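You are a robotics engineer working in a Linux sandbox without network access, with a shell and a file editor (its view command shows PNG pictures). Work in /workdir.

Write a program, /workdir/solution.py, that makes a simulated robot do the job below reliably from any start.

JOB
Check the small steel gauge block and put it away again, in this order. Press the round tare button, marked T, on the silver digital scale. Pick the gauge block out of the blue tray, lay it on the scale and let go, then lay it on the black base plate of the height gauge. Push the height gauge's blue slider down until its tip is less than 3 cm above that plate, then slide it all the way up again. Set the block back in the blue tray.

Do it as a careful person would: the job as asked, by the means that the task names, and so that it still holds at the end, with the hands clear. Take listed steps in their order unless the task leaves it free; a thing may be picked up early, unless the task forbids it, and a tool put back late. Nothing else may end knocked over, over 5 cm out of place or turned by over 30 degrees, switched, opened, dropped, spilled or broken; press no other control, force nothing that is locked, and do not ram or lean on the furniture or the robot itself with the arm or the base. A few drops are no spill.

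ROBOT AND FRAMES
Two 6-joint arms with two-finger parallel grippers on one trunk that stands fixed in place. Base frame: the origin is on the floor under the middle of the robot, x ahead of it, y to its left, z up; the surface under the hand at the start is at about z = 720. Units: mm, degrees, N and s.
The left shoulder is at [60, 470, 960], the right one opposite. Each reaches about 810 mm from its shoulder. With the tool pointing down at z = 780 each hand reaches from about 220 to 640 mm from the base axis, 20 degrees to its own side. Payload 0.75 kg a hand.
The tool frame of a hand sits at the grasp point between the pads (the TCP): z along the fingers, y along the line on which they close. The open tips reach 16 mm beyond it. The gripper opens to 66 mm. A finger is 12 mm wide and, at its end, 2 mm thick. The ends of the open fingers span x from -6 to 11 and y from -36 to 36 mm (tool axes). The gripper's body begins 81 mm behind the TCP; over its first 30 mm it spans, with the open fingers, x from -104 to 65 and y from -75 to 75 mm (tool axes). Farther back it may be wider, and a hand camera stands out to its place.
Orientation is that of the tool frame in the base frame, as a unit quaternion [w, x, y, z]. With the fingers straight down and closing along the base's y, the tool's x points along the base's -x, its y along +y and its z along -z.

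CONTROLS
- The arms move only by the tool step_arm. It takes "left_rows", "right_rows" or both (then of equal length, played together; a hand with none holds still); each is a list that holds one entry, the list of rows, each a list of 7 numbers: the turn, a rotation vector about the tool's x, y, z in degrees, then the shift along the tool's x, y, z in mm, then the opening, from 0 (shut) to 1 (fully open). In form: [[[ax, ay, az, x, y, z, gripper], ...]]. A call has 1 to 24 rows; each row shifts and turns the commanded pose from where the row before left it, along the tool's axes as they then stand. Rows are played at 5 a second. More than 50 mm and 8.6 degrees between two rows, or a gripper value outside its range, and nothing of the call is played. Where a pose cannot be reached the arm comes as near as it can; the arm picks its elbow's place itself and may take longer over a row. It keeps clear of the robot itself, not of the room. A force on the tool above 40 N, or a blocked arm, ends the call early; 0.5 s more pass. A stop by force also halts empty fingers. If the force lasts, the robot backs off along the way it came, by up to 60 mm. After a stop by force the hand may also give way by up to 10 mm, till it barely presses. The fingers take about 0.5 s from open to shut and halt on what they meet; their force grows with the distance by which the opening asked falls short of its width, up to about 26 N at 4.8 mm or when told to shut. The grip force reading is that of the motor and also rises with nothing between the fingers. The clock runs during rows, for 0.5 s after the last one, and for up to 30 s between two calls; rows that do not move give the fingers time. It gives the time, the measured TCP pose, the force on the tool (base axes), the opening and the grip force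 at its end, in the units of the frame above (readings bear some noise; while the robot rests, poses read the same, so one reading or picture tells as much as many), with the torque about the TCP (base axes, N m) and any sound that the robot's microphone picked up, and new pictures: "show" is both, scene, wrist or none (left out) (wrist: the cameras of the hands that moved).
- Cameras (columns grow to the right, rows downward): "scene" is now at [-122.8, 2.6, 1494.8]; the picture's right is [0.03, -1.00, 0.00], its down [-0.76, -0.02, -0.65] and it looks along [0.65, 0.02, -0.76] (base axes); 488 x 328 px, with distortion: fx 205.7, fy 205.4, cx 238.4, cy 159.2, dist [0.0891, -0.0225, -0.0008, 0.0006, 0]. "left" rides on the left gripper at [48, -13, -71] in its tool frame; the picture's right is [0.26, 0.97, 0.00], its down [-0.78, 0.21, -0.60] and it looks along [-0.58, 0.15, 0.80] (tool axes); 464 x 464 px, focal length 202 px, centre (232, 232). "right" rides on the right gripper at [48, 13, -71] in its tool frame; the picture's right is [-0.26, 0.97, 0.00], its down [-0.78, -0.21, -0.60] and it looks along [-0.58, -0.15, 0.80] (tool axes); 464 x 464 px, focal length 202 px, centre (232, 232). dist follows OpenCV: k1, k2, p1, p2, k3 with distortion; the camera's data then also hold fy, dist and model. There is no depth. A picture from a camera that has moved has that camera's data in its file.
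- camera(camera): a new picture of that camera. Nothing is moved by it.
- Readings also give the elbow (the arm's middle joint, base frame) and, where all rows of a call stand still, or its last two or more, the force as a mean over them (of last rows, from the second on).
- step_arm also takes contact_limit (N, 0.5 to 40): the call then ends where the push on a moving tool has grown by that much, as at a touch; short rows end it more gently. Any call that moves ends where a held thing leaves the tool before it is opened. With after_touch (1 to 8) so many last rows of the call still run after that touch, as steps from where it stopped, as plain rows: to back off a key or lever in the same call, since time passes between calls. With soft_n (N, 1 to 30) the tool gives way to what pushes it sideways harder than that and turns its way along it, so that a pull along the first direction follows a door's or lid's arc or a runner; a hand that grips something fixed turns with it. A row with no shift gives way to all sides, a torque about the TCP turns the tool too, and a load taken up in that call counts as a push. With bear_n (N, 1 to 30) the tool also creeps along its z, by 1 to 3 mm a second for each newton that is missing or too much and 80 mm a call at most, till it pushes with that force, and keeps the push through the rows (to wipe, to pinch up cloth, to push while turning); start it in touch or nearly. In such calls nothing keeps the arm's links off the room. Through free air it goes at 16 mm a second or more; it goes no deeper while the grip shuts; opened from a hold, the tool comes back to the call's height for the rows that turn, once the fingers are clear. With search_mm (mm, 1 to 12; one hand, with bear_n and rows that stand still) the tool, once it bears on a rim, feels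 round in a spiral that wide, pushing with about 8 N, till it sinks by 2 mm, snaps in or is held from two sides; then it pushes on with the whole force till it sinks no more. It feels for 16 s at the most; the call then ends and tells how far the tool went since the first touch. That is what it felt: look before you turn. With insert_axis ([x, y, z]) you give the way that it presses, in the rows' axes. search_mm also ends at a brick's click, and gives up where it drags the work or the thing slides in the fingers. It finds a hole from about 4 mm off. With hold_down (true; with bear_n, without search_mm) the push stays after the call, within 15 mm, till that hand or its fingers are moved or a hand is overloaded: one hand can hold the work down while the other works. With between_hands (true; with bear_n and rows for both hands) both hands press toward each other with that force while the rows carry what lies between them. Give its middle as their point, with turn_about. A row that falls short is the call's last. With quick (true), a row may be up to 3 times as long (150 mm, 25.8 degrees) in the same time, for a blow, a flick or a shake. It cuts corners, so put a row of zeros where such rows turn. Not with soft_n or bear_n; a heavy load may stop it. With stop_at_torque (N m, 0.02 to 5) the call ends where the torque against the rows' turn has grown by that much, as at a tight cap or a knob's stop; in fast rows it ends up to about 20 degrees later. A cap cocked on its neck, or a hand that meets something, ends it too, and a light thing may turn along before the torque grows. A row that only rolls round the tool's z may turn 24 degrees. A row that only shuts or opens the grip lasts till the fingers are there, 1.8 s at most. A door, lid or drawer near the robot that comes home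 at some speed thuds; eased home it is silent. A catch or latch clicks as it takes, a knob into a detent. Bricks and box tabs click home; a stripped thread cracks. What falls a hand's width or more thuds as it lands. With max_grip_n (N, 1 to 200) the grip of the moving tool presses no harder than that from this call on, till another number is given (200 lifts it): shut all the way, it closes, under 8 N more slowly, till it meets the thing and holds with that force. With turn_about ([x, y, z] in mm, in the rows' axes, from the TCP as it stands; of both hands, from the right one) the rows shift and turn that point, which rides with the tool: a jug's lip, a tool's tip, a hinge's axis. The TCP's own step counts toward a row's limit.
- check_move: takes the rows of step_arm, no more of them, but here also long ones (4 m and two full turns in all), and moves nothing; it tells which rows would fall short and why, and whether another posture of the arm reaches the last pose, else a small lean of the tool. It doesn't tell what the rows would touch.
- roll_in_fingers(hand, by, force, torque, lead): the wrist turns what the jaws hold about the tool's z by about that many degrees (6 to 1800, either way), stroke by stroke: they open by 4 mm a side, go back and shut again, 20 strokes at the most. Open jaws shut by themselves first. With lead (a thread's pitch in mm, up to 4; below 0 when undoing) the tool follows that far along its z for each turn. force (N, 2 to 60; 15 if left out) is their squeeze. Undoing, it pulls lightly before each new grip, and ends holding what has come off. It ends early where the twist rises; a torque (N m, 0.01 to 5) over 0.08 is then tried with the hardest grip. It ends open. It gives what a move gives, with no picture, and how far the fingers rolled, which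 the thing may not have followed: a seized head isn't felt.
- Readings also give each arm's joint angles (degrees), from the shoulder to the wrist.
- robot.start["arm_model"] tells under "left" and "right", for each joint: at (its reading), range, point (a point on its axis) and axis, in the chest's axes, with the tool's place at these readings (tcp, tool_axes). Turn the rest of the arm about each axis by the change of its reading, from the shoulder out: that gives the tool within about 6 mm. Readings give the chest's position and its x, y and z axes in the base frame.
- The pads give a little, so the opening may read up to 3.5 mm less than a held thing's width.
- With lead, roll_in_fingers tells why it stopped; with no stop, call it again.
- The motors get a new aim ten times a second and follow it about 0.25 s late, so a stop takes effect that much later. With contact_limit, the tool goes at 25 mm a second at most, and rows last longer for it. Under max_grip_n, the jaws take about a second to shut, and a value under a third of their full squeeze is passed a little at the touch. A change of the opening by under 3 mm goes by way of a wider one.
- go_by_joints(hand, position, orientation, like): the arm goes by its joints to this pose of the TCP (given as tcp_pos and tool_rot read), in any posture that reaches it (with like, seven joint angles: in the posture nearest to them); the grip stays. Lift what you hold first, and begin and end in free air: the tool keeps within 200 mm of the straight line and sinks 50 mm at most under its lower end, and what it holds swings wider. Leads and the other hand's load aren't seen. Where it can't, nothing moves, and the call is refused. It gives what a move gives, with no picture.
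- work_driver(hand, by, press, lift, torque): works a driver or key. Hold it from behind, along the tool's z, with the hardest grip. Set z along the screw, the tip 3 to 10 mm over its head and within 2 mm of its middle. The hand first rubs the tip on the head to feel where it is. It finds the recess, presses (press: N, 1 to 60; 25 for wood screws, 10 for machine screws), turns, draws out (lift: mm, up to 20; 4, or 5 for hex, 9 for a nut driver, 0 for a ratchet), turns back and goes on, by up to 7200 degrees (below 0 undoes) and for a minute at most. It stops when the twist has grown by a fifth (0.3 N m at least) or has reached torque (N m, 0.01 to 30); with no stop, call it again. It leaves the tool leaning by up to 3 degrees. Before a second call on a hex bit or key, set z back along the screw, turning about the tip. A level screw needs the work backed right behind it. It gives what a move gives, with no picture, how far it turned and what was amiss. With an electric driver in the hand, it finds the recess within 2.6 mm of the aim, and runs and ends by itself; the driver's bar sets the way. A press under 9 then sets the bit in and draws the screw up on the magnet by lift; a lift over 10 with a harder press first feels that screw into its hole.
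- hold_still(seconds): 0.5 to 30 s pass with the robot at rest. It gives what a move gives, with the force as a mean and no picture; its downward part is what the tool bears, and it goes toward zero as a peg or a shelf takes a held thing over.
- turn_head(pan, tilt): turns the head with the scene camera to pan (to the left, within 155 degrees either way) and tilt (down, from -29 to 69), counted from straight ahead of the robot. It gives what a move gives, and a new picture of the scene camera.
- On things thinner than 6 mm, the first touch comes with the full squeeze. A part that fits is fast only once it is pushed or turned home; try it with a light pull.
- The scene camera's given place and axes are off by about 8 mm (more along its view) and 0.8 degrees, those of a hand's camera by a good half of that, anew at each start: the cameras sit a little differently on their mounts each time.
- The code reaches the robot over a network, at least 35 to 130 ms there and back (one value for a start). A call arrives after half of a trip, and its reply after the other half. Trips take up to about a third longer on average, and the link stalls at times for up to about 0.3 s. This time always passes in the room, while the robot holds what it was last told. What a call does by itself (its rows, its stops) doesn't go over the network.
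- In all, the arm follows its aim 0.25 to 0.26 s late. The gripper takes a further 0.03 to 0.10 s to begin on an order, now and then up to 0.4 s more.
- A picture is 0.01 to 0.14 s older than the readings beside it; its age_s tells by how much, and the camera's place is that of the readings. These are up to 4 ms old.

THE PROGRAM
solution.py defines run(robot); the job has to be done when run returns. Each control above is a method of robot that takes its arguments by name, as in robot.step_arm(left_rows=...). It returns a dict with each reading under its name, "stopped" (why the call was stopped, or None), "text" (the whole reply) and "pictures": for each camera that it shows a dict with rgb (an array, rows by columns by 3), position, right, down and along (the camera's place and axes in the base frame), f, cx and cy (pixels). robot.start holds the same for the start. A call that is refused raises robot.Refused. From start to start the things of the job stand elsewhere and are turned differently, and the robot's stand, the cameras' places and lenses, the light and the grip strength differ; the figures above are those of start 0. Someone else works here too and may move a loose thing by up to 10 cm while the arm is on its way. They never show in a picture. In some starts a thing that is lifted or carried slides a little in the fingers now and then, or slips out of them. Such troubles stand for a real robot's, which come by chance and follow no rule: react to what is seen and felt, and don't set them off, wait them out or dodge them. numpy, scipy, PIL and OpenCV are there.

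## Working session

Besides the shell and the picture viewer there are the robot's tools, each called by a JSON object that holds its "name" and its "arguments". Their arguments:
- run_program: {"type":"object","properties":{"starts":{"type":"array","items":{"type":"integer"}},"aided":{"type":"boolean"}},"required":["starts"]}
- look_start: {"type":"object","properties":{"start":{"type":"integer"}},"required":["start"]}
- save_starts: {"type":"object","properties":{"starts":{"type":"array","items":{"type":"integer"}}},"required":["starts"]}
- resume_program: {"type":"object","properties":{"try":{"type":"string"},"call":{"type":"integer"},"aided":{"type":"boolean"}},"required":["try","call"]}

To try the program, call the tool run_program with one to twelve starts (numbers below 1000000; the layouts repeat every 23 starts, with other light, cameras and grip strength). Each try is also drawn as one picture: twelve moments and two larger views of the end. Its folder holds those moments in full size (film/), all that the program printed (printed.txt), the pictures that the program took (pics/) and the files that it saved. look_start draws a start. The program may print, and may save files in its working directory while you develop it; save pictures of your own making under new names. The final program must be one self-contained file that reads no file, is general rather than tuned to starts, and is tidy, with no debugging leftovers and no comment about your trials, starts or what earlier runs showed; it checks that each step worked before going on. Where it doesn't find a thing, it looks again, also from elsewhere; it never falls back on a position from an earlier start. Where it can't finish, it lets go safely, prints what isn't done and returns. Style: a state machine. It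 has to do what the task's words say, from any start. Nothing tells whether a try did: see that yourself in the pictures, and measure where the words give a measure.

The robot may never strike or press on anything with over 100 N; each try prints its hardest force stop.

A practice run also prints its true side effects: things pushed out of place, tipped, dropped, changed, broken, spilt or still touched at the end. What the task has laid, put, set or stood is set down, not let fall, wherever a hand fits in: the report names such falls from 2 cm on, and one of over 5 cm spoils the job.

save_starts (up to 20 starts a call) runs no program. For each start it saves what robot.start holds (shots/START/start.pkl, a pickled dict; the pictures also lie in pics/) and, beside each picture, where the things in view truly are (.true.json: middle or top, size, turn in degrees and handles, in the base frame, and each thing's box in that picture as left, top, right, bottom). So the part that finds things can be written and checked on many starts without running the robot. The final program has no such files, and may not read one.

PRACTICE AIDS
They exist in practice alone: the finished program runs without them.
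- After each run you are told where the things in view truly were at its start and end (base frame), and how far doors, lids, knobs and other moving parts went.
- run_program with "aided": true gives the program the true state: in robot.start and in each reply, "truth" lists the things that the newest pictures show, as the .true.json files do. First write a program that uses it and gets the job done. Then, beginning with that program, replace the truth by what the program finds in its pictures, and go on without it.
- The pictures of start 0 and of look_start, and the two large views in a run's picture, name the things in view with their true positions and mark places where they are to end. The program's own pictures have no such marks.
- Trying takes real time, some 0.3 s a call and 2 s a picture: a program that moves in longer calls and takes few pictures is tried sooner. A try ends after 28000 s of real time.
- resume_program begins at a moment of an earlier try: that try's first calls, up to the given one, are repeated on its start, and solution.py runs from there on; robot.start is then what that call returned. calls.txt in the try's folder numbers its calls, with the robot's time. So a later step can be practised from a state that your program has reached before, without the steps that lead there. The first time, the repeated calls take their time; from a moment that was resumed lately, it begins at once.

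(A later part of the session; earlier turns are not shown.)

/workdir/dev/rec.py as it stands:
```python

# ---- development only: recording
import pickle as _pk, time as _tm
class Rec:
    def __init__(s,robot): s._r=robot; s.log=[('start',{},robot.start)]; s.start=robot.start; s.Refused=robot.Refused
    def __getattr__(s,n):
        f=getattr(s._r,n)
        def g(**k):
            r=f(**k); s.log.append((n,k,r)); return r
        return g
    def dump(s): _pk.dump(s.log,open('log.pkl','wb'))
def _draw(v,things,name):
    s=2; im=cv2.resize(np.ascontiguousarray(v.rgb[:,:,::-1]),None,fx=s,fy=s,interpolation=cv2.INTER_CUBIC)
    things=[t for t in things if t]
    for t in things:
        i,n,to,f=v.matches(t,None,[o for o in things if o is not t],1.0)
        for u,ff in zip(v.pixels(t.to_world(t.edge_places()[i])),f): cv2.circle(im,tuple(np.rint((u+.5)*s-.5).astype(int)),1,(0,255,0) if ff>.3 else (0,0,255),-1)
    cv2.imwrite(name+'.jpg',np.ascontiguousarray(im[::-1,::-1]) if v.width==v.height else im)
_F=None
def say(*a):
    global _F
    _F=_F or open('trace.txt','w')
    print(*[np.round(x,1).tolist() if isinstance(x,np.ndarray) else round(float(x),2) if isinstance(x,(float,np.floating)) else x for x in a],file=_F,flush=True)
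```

{"name": "run_program", "arguments": {"starts": [267,269,290,292,313,315,258,255,260,261]}}

```text
start 267: the program ran to its end; ended at 255 s after 166 calls; force stops 0; side effects: none; picture: runs/046_start267/film.png
truly, at the start (base frame, mm): digital scale tare button middle [245.0, -156.0, 739.0], slid to -0.0 (shut 0.0, open 2.0); gauge block middle [387.0, 34.0, 728.0], turned -135.0 degrees; digital scale pan top [358.0, -191.0, 738.0], turned -135.0 degrees; height gauge plate top [577.0, -14.0, 760.0], turned -135.0 degrees; gauge slider middle [636.0, -78.0, 908.0], slid to 1.5 (shut 0.0, open 90.0); parts tray top [387.0, 34.0, 724.0], turned -45.0 degrees; digital scale middle [345.0, -178.0, 729.0], turned -135.0 degrees; parts tray middle [387.0, 34.0, 737.0], turned -45.0 degrees; aluminium blank middle [398.0, -380.0, 732.0], turned -132.0 degrees; chip brush middle [575.0, -238.0, 728.0], turned -129.0 degrees
truly, at the end (base frame, mm): gauge block middle [385.0, 32.0, 728.0], turned -135.0 degrees; digital scale pan top [357.0, -191.0, 738.0], turned -135.0 degrees; height gauge plate top [578.0, -14.0, 760.0], turned -135.0 degrees; gauge slider middle [638.0, -77.0, 909.0], slid to 0.1 (shut 0.0, open 90.0); parts tray top [387.0, 34.0, 724.0], turned -45.0 degrees; milled part middle [317.0, -546.0, 732.0], turned -139.0 degrees; aluminium blank middle [398.0, -380.0, 732.0], turned -132.0 degrees
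truly, parts that move: digital scale tare button slides from 0 (shut) to 2 (open) mm: -0 at the start, -0 to 2 on the way, -0 at the end; gauge slider slides from 0 (shut) to 90 (open) mm: 1.5 at the start, -0 to 79.4 on the way, 0.1 at the end
The job is done.

start 269: the program ran to its end; ended at 299 s after 197 calls; force stops 0; side effects: none; picture: runs/046_start269/film.png
truly, at the start (base frame, mm): digital scale tare button middle [250.0, -151.0, 739.0], slid to -0.0 (shut 0.0, open 2.0); gauge block middle [392.0, 39.0, 728.0], turned -135.0 degrees; digital scale pan top [363.0, -186.0, 738.0], turned -135.0 degrees; height gauge plate top [582.0, -9.0, 760.0], turned -135.0 degrees; gauge slider middle [641.0, -73.0, 908.0], slid to 1.5 (shut 0.0, open 90.0); parts tray top [392.0, 39.0, 724.0], turned -45.0 degrees; digital scale middle [350.0, -173.0, 729.0], turned -135.0 degrees; parts tray middle [392.0, 39.0, 737.0], turned -45.0 degrees; aluminium blank middle [403.0, -375.0, 732.0], turned -132.0 degrees; chip brush middle [580.0, -233.0, 728.0], turned -129.0 degrees
truly, at the end (base frame, mm): gauge block middle [434.0, 29.0, 728.0], turned -119.0 degrees; digital scale pan top [363.0, -186.0, 738.0], turned -135.0 degrees; height gauge plate top [582.0, -9.0, 760.0], turned -135.0 degrees; gauge slider middle [641.0, -73.0, 909.0], slid to 0.1 (shut 0.0, open 90.0); parts tray top [394.0, 50.0, 724.0], turned -44.0 degrees; milled part middle [322.0, -541.0, 732.0], turned -139.0 degrees; aluminium blank middle [403.0, -375.0, 732.0], turned -132.0 degrees
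truly, parts that move: digital scale tare button slides from 0 (shut) to 2 (open) mm: -0 at the start, -0 to 2 on the way, -0 at the end; gauge slider slides from 0 (shut) to 90 (open) mm: 1.5 at the start, -0 to 76.5 on the way, 0.1 at the end
Could not pick up the block: the block was not where it had been.
Could not pick up the block: something holds the fingers up.
The job is done.

start 290: the program ran to its end; ended at 256 s after 183 calls; force stops 0; side effects: none; picture: runs/046_start290/film.png
truly, at the start (base frame, mm): digital scale tare button middle [245.0, -156.0, 739.0], slid to -0.0 (shut 0.0, open 2.0); gauge block middle [387.0, 34.0, 728.0], turned -135.0 degrees; digital scale pan top [358.0, -191.0, 738.0], turned -135.0 degrees; height gauge plate top [577.0, -14.0, 760.0], turned -135.0 degrees; gauge slider middle [636.0, -78.0, 908.0], slid to 1.5 (shut 0.0, open 90.0); parts tray top [387.0, 34.0, 724.0], turned -45.0 degrees; parts tray middle [387.0, 34.0, 737.0], turned -45.0 degrees; digital scale middle [345.0, -178.0, 729.0], turned -135.0 degrees; aluminium blank middle [398.0, -380.0, 732.0], turned -132.0 degrees
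truly, at the end (base frame, mm): gauge block middle [390.0, 40.0, 728.0], turned -134.0 degrees; digital scale pan top [358.0, -191.0, 738.0], turned -135.0 degrees; height gauge plate top [577.0, -14.0, 760.0], turned -135.0 degrees; gauge slider middle [636.0, -78.0, 909.0], slid to 0.1 (shut 0.0, open 90.0); parts tray top [388.0, 34.0, 724.0], turned -45.0 degrees; milled part middle [317.0, -546.0, 732.0], turned -139.0 degrees; aluminium blank middle [398.0, -380.0, 732.0], turned -132.0 degrees
truly, parts that move: digital scale tare button slides from 0 (shut) to 2 (open) mm: -0 at the start, -0 to 2 on the way, -0 at the end; gauge slider slides from 0 (shut) to 90 (open) mm: 1.5 at the start, -0 to 76.7 on the way, 0.1 at the end
Could not lay the block down: the block slipped out of the fingers.
The job is done.

start 292: the program ran to its end; ended at 304 s after 191 calls; force stops 0; side effects: none; picture: runs/046_start292/film.png
truly, at the start (base frame, mm): digital scale tare button middle [250.0, -151.0, 739.0], slid to -0.0 (shut 0.0, open 2.0); gauge block middle [392.0, 39.0, 728.0], turned -135.0 degrees; digital scale pan top [363.0, -186.0, 738.0], turned -135.0 degrees; height gauge plate top [582.0, -9.0, 760.0], turned -135.0 degrees; gauge slider middle [641.0, -73.0, 908.0], slid to 1.5 (shut 0.0, open 90.0); parts tray top [392.0, 39.0, 724.0], turned -45.0 degrees; digital scale middle [350.0, -173.0, 729.0], turned -135.0 degrees; parts tray middle [392.0, 39.0, 737.0], turned -45.0 degrees; aluminium blank middle [403.0, -375.0, 732.0], turned -132.0 degrees; chip brush middle [580.0, -233.0, 728.0], turned -129.0 degrees
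truly, at the end (base frame, mm): digital scale tare button middle [250.0, -151.0, 739.0], slid to -0.0 (shut 0.0, open 2.0); gauge block middle [388.0, 38.0, 728.0], turned -135.0 degrees; digital scale pan top [363.0, -186.0, 738.0], turned -135.0 degrees; height gauge plate top [582.0, -9.0, 760.0], turned -135.0 degrees; gauge slider middle [641.0, -73.0, 909.0], slid to 0.1 (shut 0.0, open 90.0); parts tray top [392.0, 39.0, 724.0], turned -45.0 degrees; milled part middle [322.0, -541.0, 732.0], turned -139.0 degrees; aluminium blank middle [403.0, -375.0, 732.0], turned -132.0 degrees; milled part middle [664.0, 713.0, 946.0], turned -135.0 degrees
truly, parts that move: digital scale tare button slides from 0 (shut) to 2 (open) mm: -0 at the start, -0 to 2 on the way, -0 at the end; gauge slider slides from 0 (shut) to 90 (open) mm: 1.5 at the start, -0 to 74.9 on the way, 0.1 at the end
Could not slide the slider up: the slider is still 2 mm down.
The job is done.

start 313: the program ran to its end; ended at 268 s after 176 calls; force stops 0; side effects: none; picture: runs/046_start313/film.png
truly, at the start (base frame, mm): digital scale tare button middle [245.0, -156.0, 739.0], slid to -0.0 (shut 0.0, open 2.0); gauge block middle [387.0, 34.0, 728.0], turned -135.0 degrees; digital scale pan top [358.0, -191.0, 738.0], turned -135.0 degrees; height gauge plate top [577.0, -14.0, 760.0], turned -135.0 degrees; gauge slider middle [636.0, -78.0, 908.0], slid to 1.5 (shut 0.0, open 90.0); parts tray top [387.0, 34.0, 724.0], turned -45.0 degrees; digital scale middle [345.0, -178.0, 729.0], turned -135.0 degrees; parts tray middle [387.0, 34.0, 737.0], turned -45.0 degrees; aluminium blank middle [398.0, -380.0, 732.0], turned -132.0 degrees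; chip brush middle [575.0, -238.0, 728.0], turned -129.0 degrees; milled part middle [317.0, -546.0, 732.0], turned -139.0 degrees
truly, at the end (base frame, mm): gauge block middle [380.0, 34.0, 728.0], turned -135.0 degrees; digital scale pan top [358.0, -191.0, 738.0], turned -135.0 degrees; height gauge plate top [577.0, -14.0, 760.0], turned -135.0 degrees; gauge slider middle [636.0, -78.0, 909.0], slid to 0.1 (shut 0.0, open 90.0); parts tray top [385.0, 36.0, 724.0], turned -45.0 degrees; milled part middle [317.0, -546.0, 732.0], turned -139.0 degrees; aluminium blank middle [398.0, -380.0, 732.0], turned -132.0 degrees
truly, parts that move: digital scale tare button slides from 0 (shut) to 2 (open) mm: -0 at the start, -0 to 2 on the way, -0 at the end; gauge slider slides from 0 (shut) to 90 (open) mm: 1.5 at the start, -0 to 75.4 on the way, 0.1 at the end
The job is done.

start 315: the program ran to its end; ended at 251 s after 168 calls; force stops 0; side effects: none; picture: runs/046_start315/film.png
truly, at the start (base frame, mm): digital scale tare button middle [250.0, -151.0, 739.0], slid to -0.0 (shut 0.0, open 2.0); gauge block middle [392.0, 39.0, 728.0], turned -135.0 degrees; digital scale pan top [363.0, -186.0, 738.0], turned -135.0 degrees; height gauge plate top [582.0, -9.0, 760.0], turned -135.0 degrees; gauge slider middle [641.0, -73.0, 908.0], slid to 1.5 (shut 0.0, open 90.0); parts tray top [392.0, 39.0, 724.0], turned -45.0 degrees; parts tray middle [392.0, 39.0, 737.0], turned -45.0 degrees; digital scale middle [350.0, -173.0, 729.0], turned -135.0 degrees; aluminium blank middle [403.0, -375.0, 732.0], turned -132.0 degrees
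truly, at the end (base frame, mm): gauge block middle [369.0, 72.0, 728.0], turned 25.0 degrees; digital scale pan top [362.0, -186.0, 738.0], turned -135.0 degrees; height gauge plate top [582.0, -9.0, 760.0], turned -135.0 degrees; gauge slider middle [641.0, -73.0, 909.0], slid to 0.0 (shut 0.0, open 90.0); parts tray top [393.0, 39.0, 724.0], turned -45.0 degrees; milled part middle [322.0, -541.0, 732.0], turned -139.0 degrees; aluminium blank middle [403.0, -375.0, 732.0], turned -132.0 degrees; milled part middle [664.0, 713.0, 946.0], turned -135.0 degrees
truly, parts that move: digital scale tare button slides from 0 (shut) to 2 (open) mm: -0 at the start, -0 to 2 on the way, -0 at the end; gauge slider slides from 0 (shut) to 90 (open) mm: 1.5 at the start, -0 to 74.1 on the way, 0 at the end
The job is done.

start 258: the program ran to its end; ended at 226 s after 165 calls; force stops 0; side effects: none; picture: runs/046_start258/film.png
truly, at the start (base frame, mm): digital scale tare button middle [322.0, -371.0, 739.0], slid to -0.0 (shut 0.0, open 2.0); gauge block middle [464.0, -181.0, 728.0], turned -135.0 degrees; digital scale pan top [434.0, -406.0, 738.0], turned -135.0 degrees; height gauge plate top [653.0, -229.0, 760.0], turned -135.0 degrees; gauge slider middle [713.0, -293.0, 908.0], slid to 1.5 (shut 0.0, open 90.0); parts tray top [464.0, -181.0, 724.0], turned -45.0 degrees
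truly, at the end (base frame, mm): digital scale tare button middle [322.0, -371.0, 739.0], slid to -0.0 (shut 0.0, open 2.0); gauge block middle [470.0, -185.0, 728.0], turned -135.0 degrees; digital scale pan top [434.0, -406.0, 738.0], turned -135.0 degrees; height gauge plate top [654.0, -230.0, 760.0], turned -134.0 degrees; gauge slider middle [714.0, -293.0, 909.0], slid to 0.1 (shut 0.0, open 90.0); parts tray top [464.0, -181.0, 724.0], turned -45.0 degrees; digital scale middle [421.0, -393.0, 729.0], turned -135.0 degrees; aluminium blank middle [474.0, -595.0, 732.0], turned -132.0 degrees
truly, parts that move: digital scale tare button slides from 0 (shut) to 2 (open) mm: -0 at the start, -0 to 2.1 on the way, -0 at the end; gauge slider slides from 0 (shut) to 90 (open) mm: 1.5 at the start, -0 to 74.6 on the way, 0.1 at the end
The job is done.

start 255: the program ran to its end; ended at 241 s after 169 calls; force stops 0; side effects: none; picture: runs/046_start255/film.png
truly, at the start (base frame, mm): digital scale tare button middle [450.0, -35.0, 739.0], slid to -0.0 (shut 0.0, open 2.0); gauge block middle [416.0, 200.0, 728.0], turned -90.0 degrees; digital scale pan top [554.0, 20.0, 738.0], turned -90.0 degrees; height gauge plate top [584.0, 300.0, 760.0], turned -90.0 degrees; gauge slider middle [671.0, 297.0, 908.0], slid to 1.5 (shut 0.0, open 90.0); parts tray top [416.0, 200.0, 724.0], turned 0.0 degrees; parts tray middle [416.0, 200.0, 737.0], turned 0.0 degrees; digital scale middle [536.0, 20.0, 729.0], turned -90.0 degrees; height gauge middle [611.0, 300.0, 858.0], turned -90.0 degrees
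truly, at the end (base frame, mm): gauge block middle [411.0, 202.0, 728.0], turned -90.0 degrees; digital scale pan top [554.0, 20.0, 738.0], turned -90.0 degrees; height gauge plate top [584.0, 300.0, 760.0], turned -90.0 degrees; gauge slider middle [671.0, 297.0, 909.0], slid to 0.7 (shut 0.0, open 90.0); parts tray top [416.0, 200.0, 724.0], turned 0.0 degrees
truly, parts that move: digital scale tare button slides from 0 (shut) to 2 (open) mm: -0 at the start, -0 to 2 on the way, -0 at the end; gauge slider slides from 0 (shut) to 90 (open) mm: 1.5 at the start, -0 to 75.4 on the way, 0.7 at the end
The job is done.

start 260: the program ran to its end; ended at 238 s after 167 calls; force stops 0; side effects: none; picture: runs/046_start260/film.png
truly, at the start (base frame, mm): digital scale tare button middle [334.0, -187.0, 739.0], slid to -0.0 (shut 0.0, open 2.0); gauge block middle [300.0, 48.0, 728.0], turned -90.0 degrees; digital scale pan top [438.0, -132.0, 738.0], turned -90.0 degrees; height gauge plate top [468.0, 148.0, 760.0], turned -90.0 degrees; gauge slider middle [555.0, 145.0, 908.0], slid to 1.5 (shut 0.0, open 90.0); parts tray top [300.0, 48.0, 724.0], turned 0.0 degrees; parts tray middle [300.0, 48.0, 737.0], turned 0.0 degrees; digital scale middle [420.0, -132.0, 729.0], turned -90.0 degrees; height gauge middle [495.0, 148.0, 858.0], turned -90.0 degrees
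truly, at the end (base frame, mm): digital scale tare button middle [334.0, -187.0, 739.0], slid to -0.0 (shut 0.0, open 2.0); gauge block middle [299.0, 52.0, 728.0], turned -92.0 degrees; digital scale pan top [438.0, -132.0, 738.0], turned -90.0 degrees; height gauge plate top [468.0, 148.0, 760.0], turned -90.0 degrees; gauge slider middle [555.0, 145.0, 909.0], slid to 0.1 (shut 0.0, open 90.0); parts tray top [299.0, 47.0, 724.0], turned 0.0 degrees; milled part middle [256.0, 823.0, 1007.0], turned -90.0 degrees; wiping cloth middle [505.0, 480.0, 730.0], turned -87.0 degrees
truly, parts that move: digital scale tare button slides from 0 (shut) to 2 (open) mm: -0 at the start, -0 to 2 on the way, -0 at the end; gauge slider slides from 0 (shut) to 90 (open) mm: 1.5 at the start, -0 to 73.9 on the way, 0.1 at the end
The job is done.

start 261: the program ran to its end; ended at 222 s after 157 calls; force stops 0; side effects: none; picture: runs/046_start261/film.png
truly, at the start (base frame, mm): digital scale tare button middle [384.0, -156.0, 739.0], slid to -0.0 (shut 0.0, open 2.0); gauge block middle [350.0, 79.0, 728.0], turned -90.0 degrees; digital scale pan top [488.0, -101.0, 738.0], turned -90.0 degrees; height gauge plate top [518.0, 179.0, 760.0], turned -90.0 degrees; gauge slider middle [605.0, 176.0, 908.0], slid to 1.5 (shut 0.0, open 90.0); parts tray top [350.0, 79.0, 724.0], turned 0.0 degrees; parts tray middle [350.0, 79.0, 737.0], turned 0.0 degrees; digital scale middle [470.0, -101.0, 729.0], turned -90.0 degrees
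truly, at the end (base frame, mm): digital scale tare button middle [384.0, -156.0, 739.0], slid to -0.0 (shut 0.0, open 2.0); gauge block middle [350.0, 77.0, 728.0], turned -90.0 degrees; digital scale pan top [488.0, -101.0, 738.0], turned -90.0 degrees; height gauge plate top [518.0, 179.0, 760.0], turned -90.0 degrees; gauge slider middle [605.0, 176.0, 909.0], slid to 0.1 (shut 0.0, open 90.0); parts tray top [350.0, 79.0, 724.0], turned 0.0 degrees; milled part middle [306.0, 873.0, 1007.0], turned -90.0 degrees; wiping cloth middle [555.0, 530.0, 730.0], turned -87.0 degrees
truly, parts that move: digital scale tare button slides from 0 (shut) to 2 (open) mm: -0 at the start, -0 to 2 on the way, -0 at the end; gauge slider slides from 0 (shut) to 90 (open) mm: 1.5 at the start, -0 to 80.5 on the way, 0.1 at the end
The job is done.
```

```bash
cd /workdir; rm -rf /tmp/src_046; cp -r src /tmp/src_046; python dev/sum.py 046 | cut -c1-330; grep -h plan_press runs/046_*/trace.txt | tr -d '\n'; echo; grep -v '^   #' runs/046_start269/trace.txt | awk '/!! the block was not/{f=1} f' | head -32 | cut -c1-115
```

```text
046_start255 241s |find |tare s-0 |pick |seek s-2n |lay s+1 |check 16fb.44 |pick 18fb.44 s-2n |lay s+3 |check 25fb.44 |DN |UP |pick s-1n |lay s+2 |check |review |clear
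046_start258 226s |find |tare s+0 |pick |seek s+0n |lay s-2 |check |pick s-1n |lay s+1 |check |DN |UP |pick s-4n |lay 36tr.44 s+2 |check |review |clear
046_start260 238s |find 03ov.42 |tare s+0 |pick |seek s+1n |lay s+0 |check |pick s-0n |lay s+1 |check |DN |UP |pick F35 F36 s-2n |lay s+1 |check |review |clear
046_start261 222s |find |tare s+1 |pick |seek s+0n |lay s-0 |check |pick s-2n |lay s+3 |check |DN |UP |pick s+0n |lay s+2 |check |review |clear
046_start267 255s |find |tare s+0 |pick |seek s-2n |lay s-1 |check |pick s-2n |lay s+2 |check |DN |UP |pick s-2n |lay s+1 |check |review |clear
046_start269 299s |find |tare s+0 |pick |seek s-2n |lay s+1 |check |pick 19fbX !!the block was not where it had been!! |pick |seek 21sb.28 s-0n |lay s+3 |check |DN |UP |pick s+9 !!something holds the fingers up!! |pick s-2n |lay s+1 |check |review |clear
046_start290 256s |find 03ov.44 |tare s+0 |pick |seek s-0n |lay s+0 |check |pick s-2n |lay heard: thud stopped in row 11  !!the block slipped out of the fingers!! |pick |seek s-1n |lay s+5 |check |DN |UP |pick F35 s+0n |lay s+2 |check |review |clear
046_start292 304s |find |tare s+1 |pick |seek s-1n |lay s+4 |check |pick s-3n |lay s+2 |check |DN |UP !!the slider is still 2 mm down!! |UP |pick s+1n |lay s+3 |check |review |clear
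046_start313 268s |find |tare s-1 |pick |seek s-1n |lay s+0 |check |pick s-0n |lay s+2 |check |DN |UP |pick s-2n |lay s+0 |check |review |clear
046_start315 251s |find |tare s+1 |pick |seek s-3n |lay s+1 |check |pick 20fb.43 s-0n |lay s+2 |check |DN |UP |pick s-3n |lay s+6 F34 F35 |check |review |clear
  plan_press right 45.0 8 0.2s  plan_press right 90.0 8 0.2s  plan_press right 45.0 8 0.2s  plan_press right 45.0 8 0.2s  plan_press right 165.0 8 0.2s  plan_press right 150.0 8 0.2s  plan_press right -180.0 8 0.2s  plan_press right 165.0 8 0.2s  plan_press right 165.0 8 0.2s  plan_press right 180.0 8 0.2s
!! the block was not where it had been
== recover 3 call 63
== pick 3 call 66
== seek_block 3 call 66
  20sv OK scale 0.73 0.99 [357.5, -163.6, 720.0] -43.54 0.0 lv [-2.6, -1.0, 6.9]  0.2s
  21sb OK 0 0.28 0.75 [413.6, -209.8, 738.0] 24.67 0.0 lv [-2.6, -1.0, 6.9] scale 4.0s
  22sv OK scale 0.76 0.44 [351.4, -183.1, 720.0] -40.23 0.0 lv [5.4, 0.1, 4.3]  0.2s
  23sb OK 0 0.57 0.75 [410.0, -226.2, 738.0] 29.21 0.0 lv [5.4, 0.1, 4.3] scale 0.5s
  carry 9.25 right 36 1 59.0
  24sv OK scale 0.64 0.66 [334.8, -182.6, 720.0] -39.3 0.0 lv [4.5, -1.4, 4.5]  0.2s
  25fb OK 0 0.58 0.63 [392.9, -224.5, 738.0] 29.71 0.0 lv [4.5, -1.3, 5.9] scale 2.1s
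  26fb OK 0 0.61 0.75 [398.3, -221.6, 738.0] 32.82 0.0 lv [4.3, -1.3, 4.6] scale 0.1s
  27fb OK 0 0.6 0.63 [397.7, -223.1, 738.0] 33.55 0.0 lv [4.1, -1.4, 4.5] scale 0.1s
  sink None miss [0.6, 0.2, -0.5]
== lay 3 call 89
  28sv OK gauge 0.58 0.2 [600.9, -21.8, 720.0] -40.72 1.46 lv [4.8, 1.5, 9.3]  0.2s
  29tr OK gauge 0.53 0.14 [604.7, -23.9, 720.0] -41.49 1.46 lv [5.1, 1.5, 8.9]  0.1s
  sink 5.01 miss [0.9, 1.9, 3.2]
== check 3 call 103
  30sv OK gauge 0.58 0.39 [601.1, -20.1, 720.0] -41.36 1.07 lv [5.8, 1.7, 11.4]  0.2s
  31fb OK 0 0.75 0.63 [552.6, -10.3, 760.0] -52.05 0.0 lv [5.7, 1.8, 9.1] gauge 0.1s
== slide_down 4 call 106
  plan_fork right Fork(bearing=40, tilt=70, roll=-90) 0.2s
  32sv OK gauge 0.55 0.55 [607.6, -13.0, 720.0] -42.42 0.77 lv [4.2, 4.3, -7.0]  0.2s
  33sl OK gauge 0.56 0.55 [606.5, -13.3, 720.0] -42.16 0.44 lv [4.1, 4.5, -6.3]  0.2s
  34sl OK gauge 0.54 0.46 [605.0, -14.9, 720.0] -42.98 1.21 lv [4.4, 4.1, -7.6]  0.2s
  35sl OK gauge 0.53 0.4 [603.9, -15.6, 720.0] -43.3 1.34 lv [4.5, 4.2, -7.9]  0.2s
  36sl OK gauge 0.51 0.39 [604.5, -14.3, 720.0] -42.56 77.27 lv [4.8, 3.8, -9.0]  0.2s
== slide_up 5 call 124
  37sl OK gauge 0.48 0.35 [598.5, -2.6, 720.0] -41.84 -0.98 lv [2.7, 4.8, -7.9]  0.2s
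== pick 6 call 140
  carry 2.63 left 30 0 44.0
```

```bash
cd /workdir && cat dev/mk.sh && sh dev/mk.sh final && wc -l solution.py && awk 'length>120' solution.py | head && (python -m pyflakes solution.py 2>&1 | head); grep -n -i "debug\|trial\|start [0-9]\|open(" solution.py | head -20
```

```text
cd /workdir
if [ "$1" = final ]; then cat src/*.py > solution.py; else cat src/*.py dev/rec.py dev/dbg.py > solution.py; fi
python -c "exec(open('solution.py').read())"
1875 solution.py
python3.13: No module named pyflakes
```

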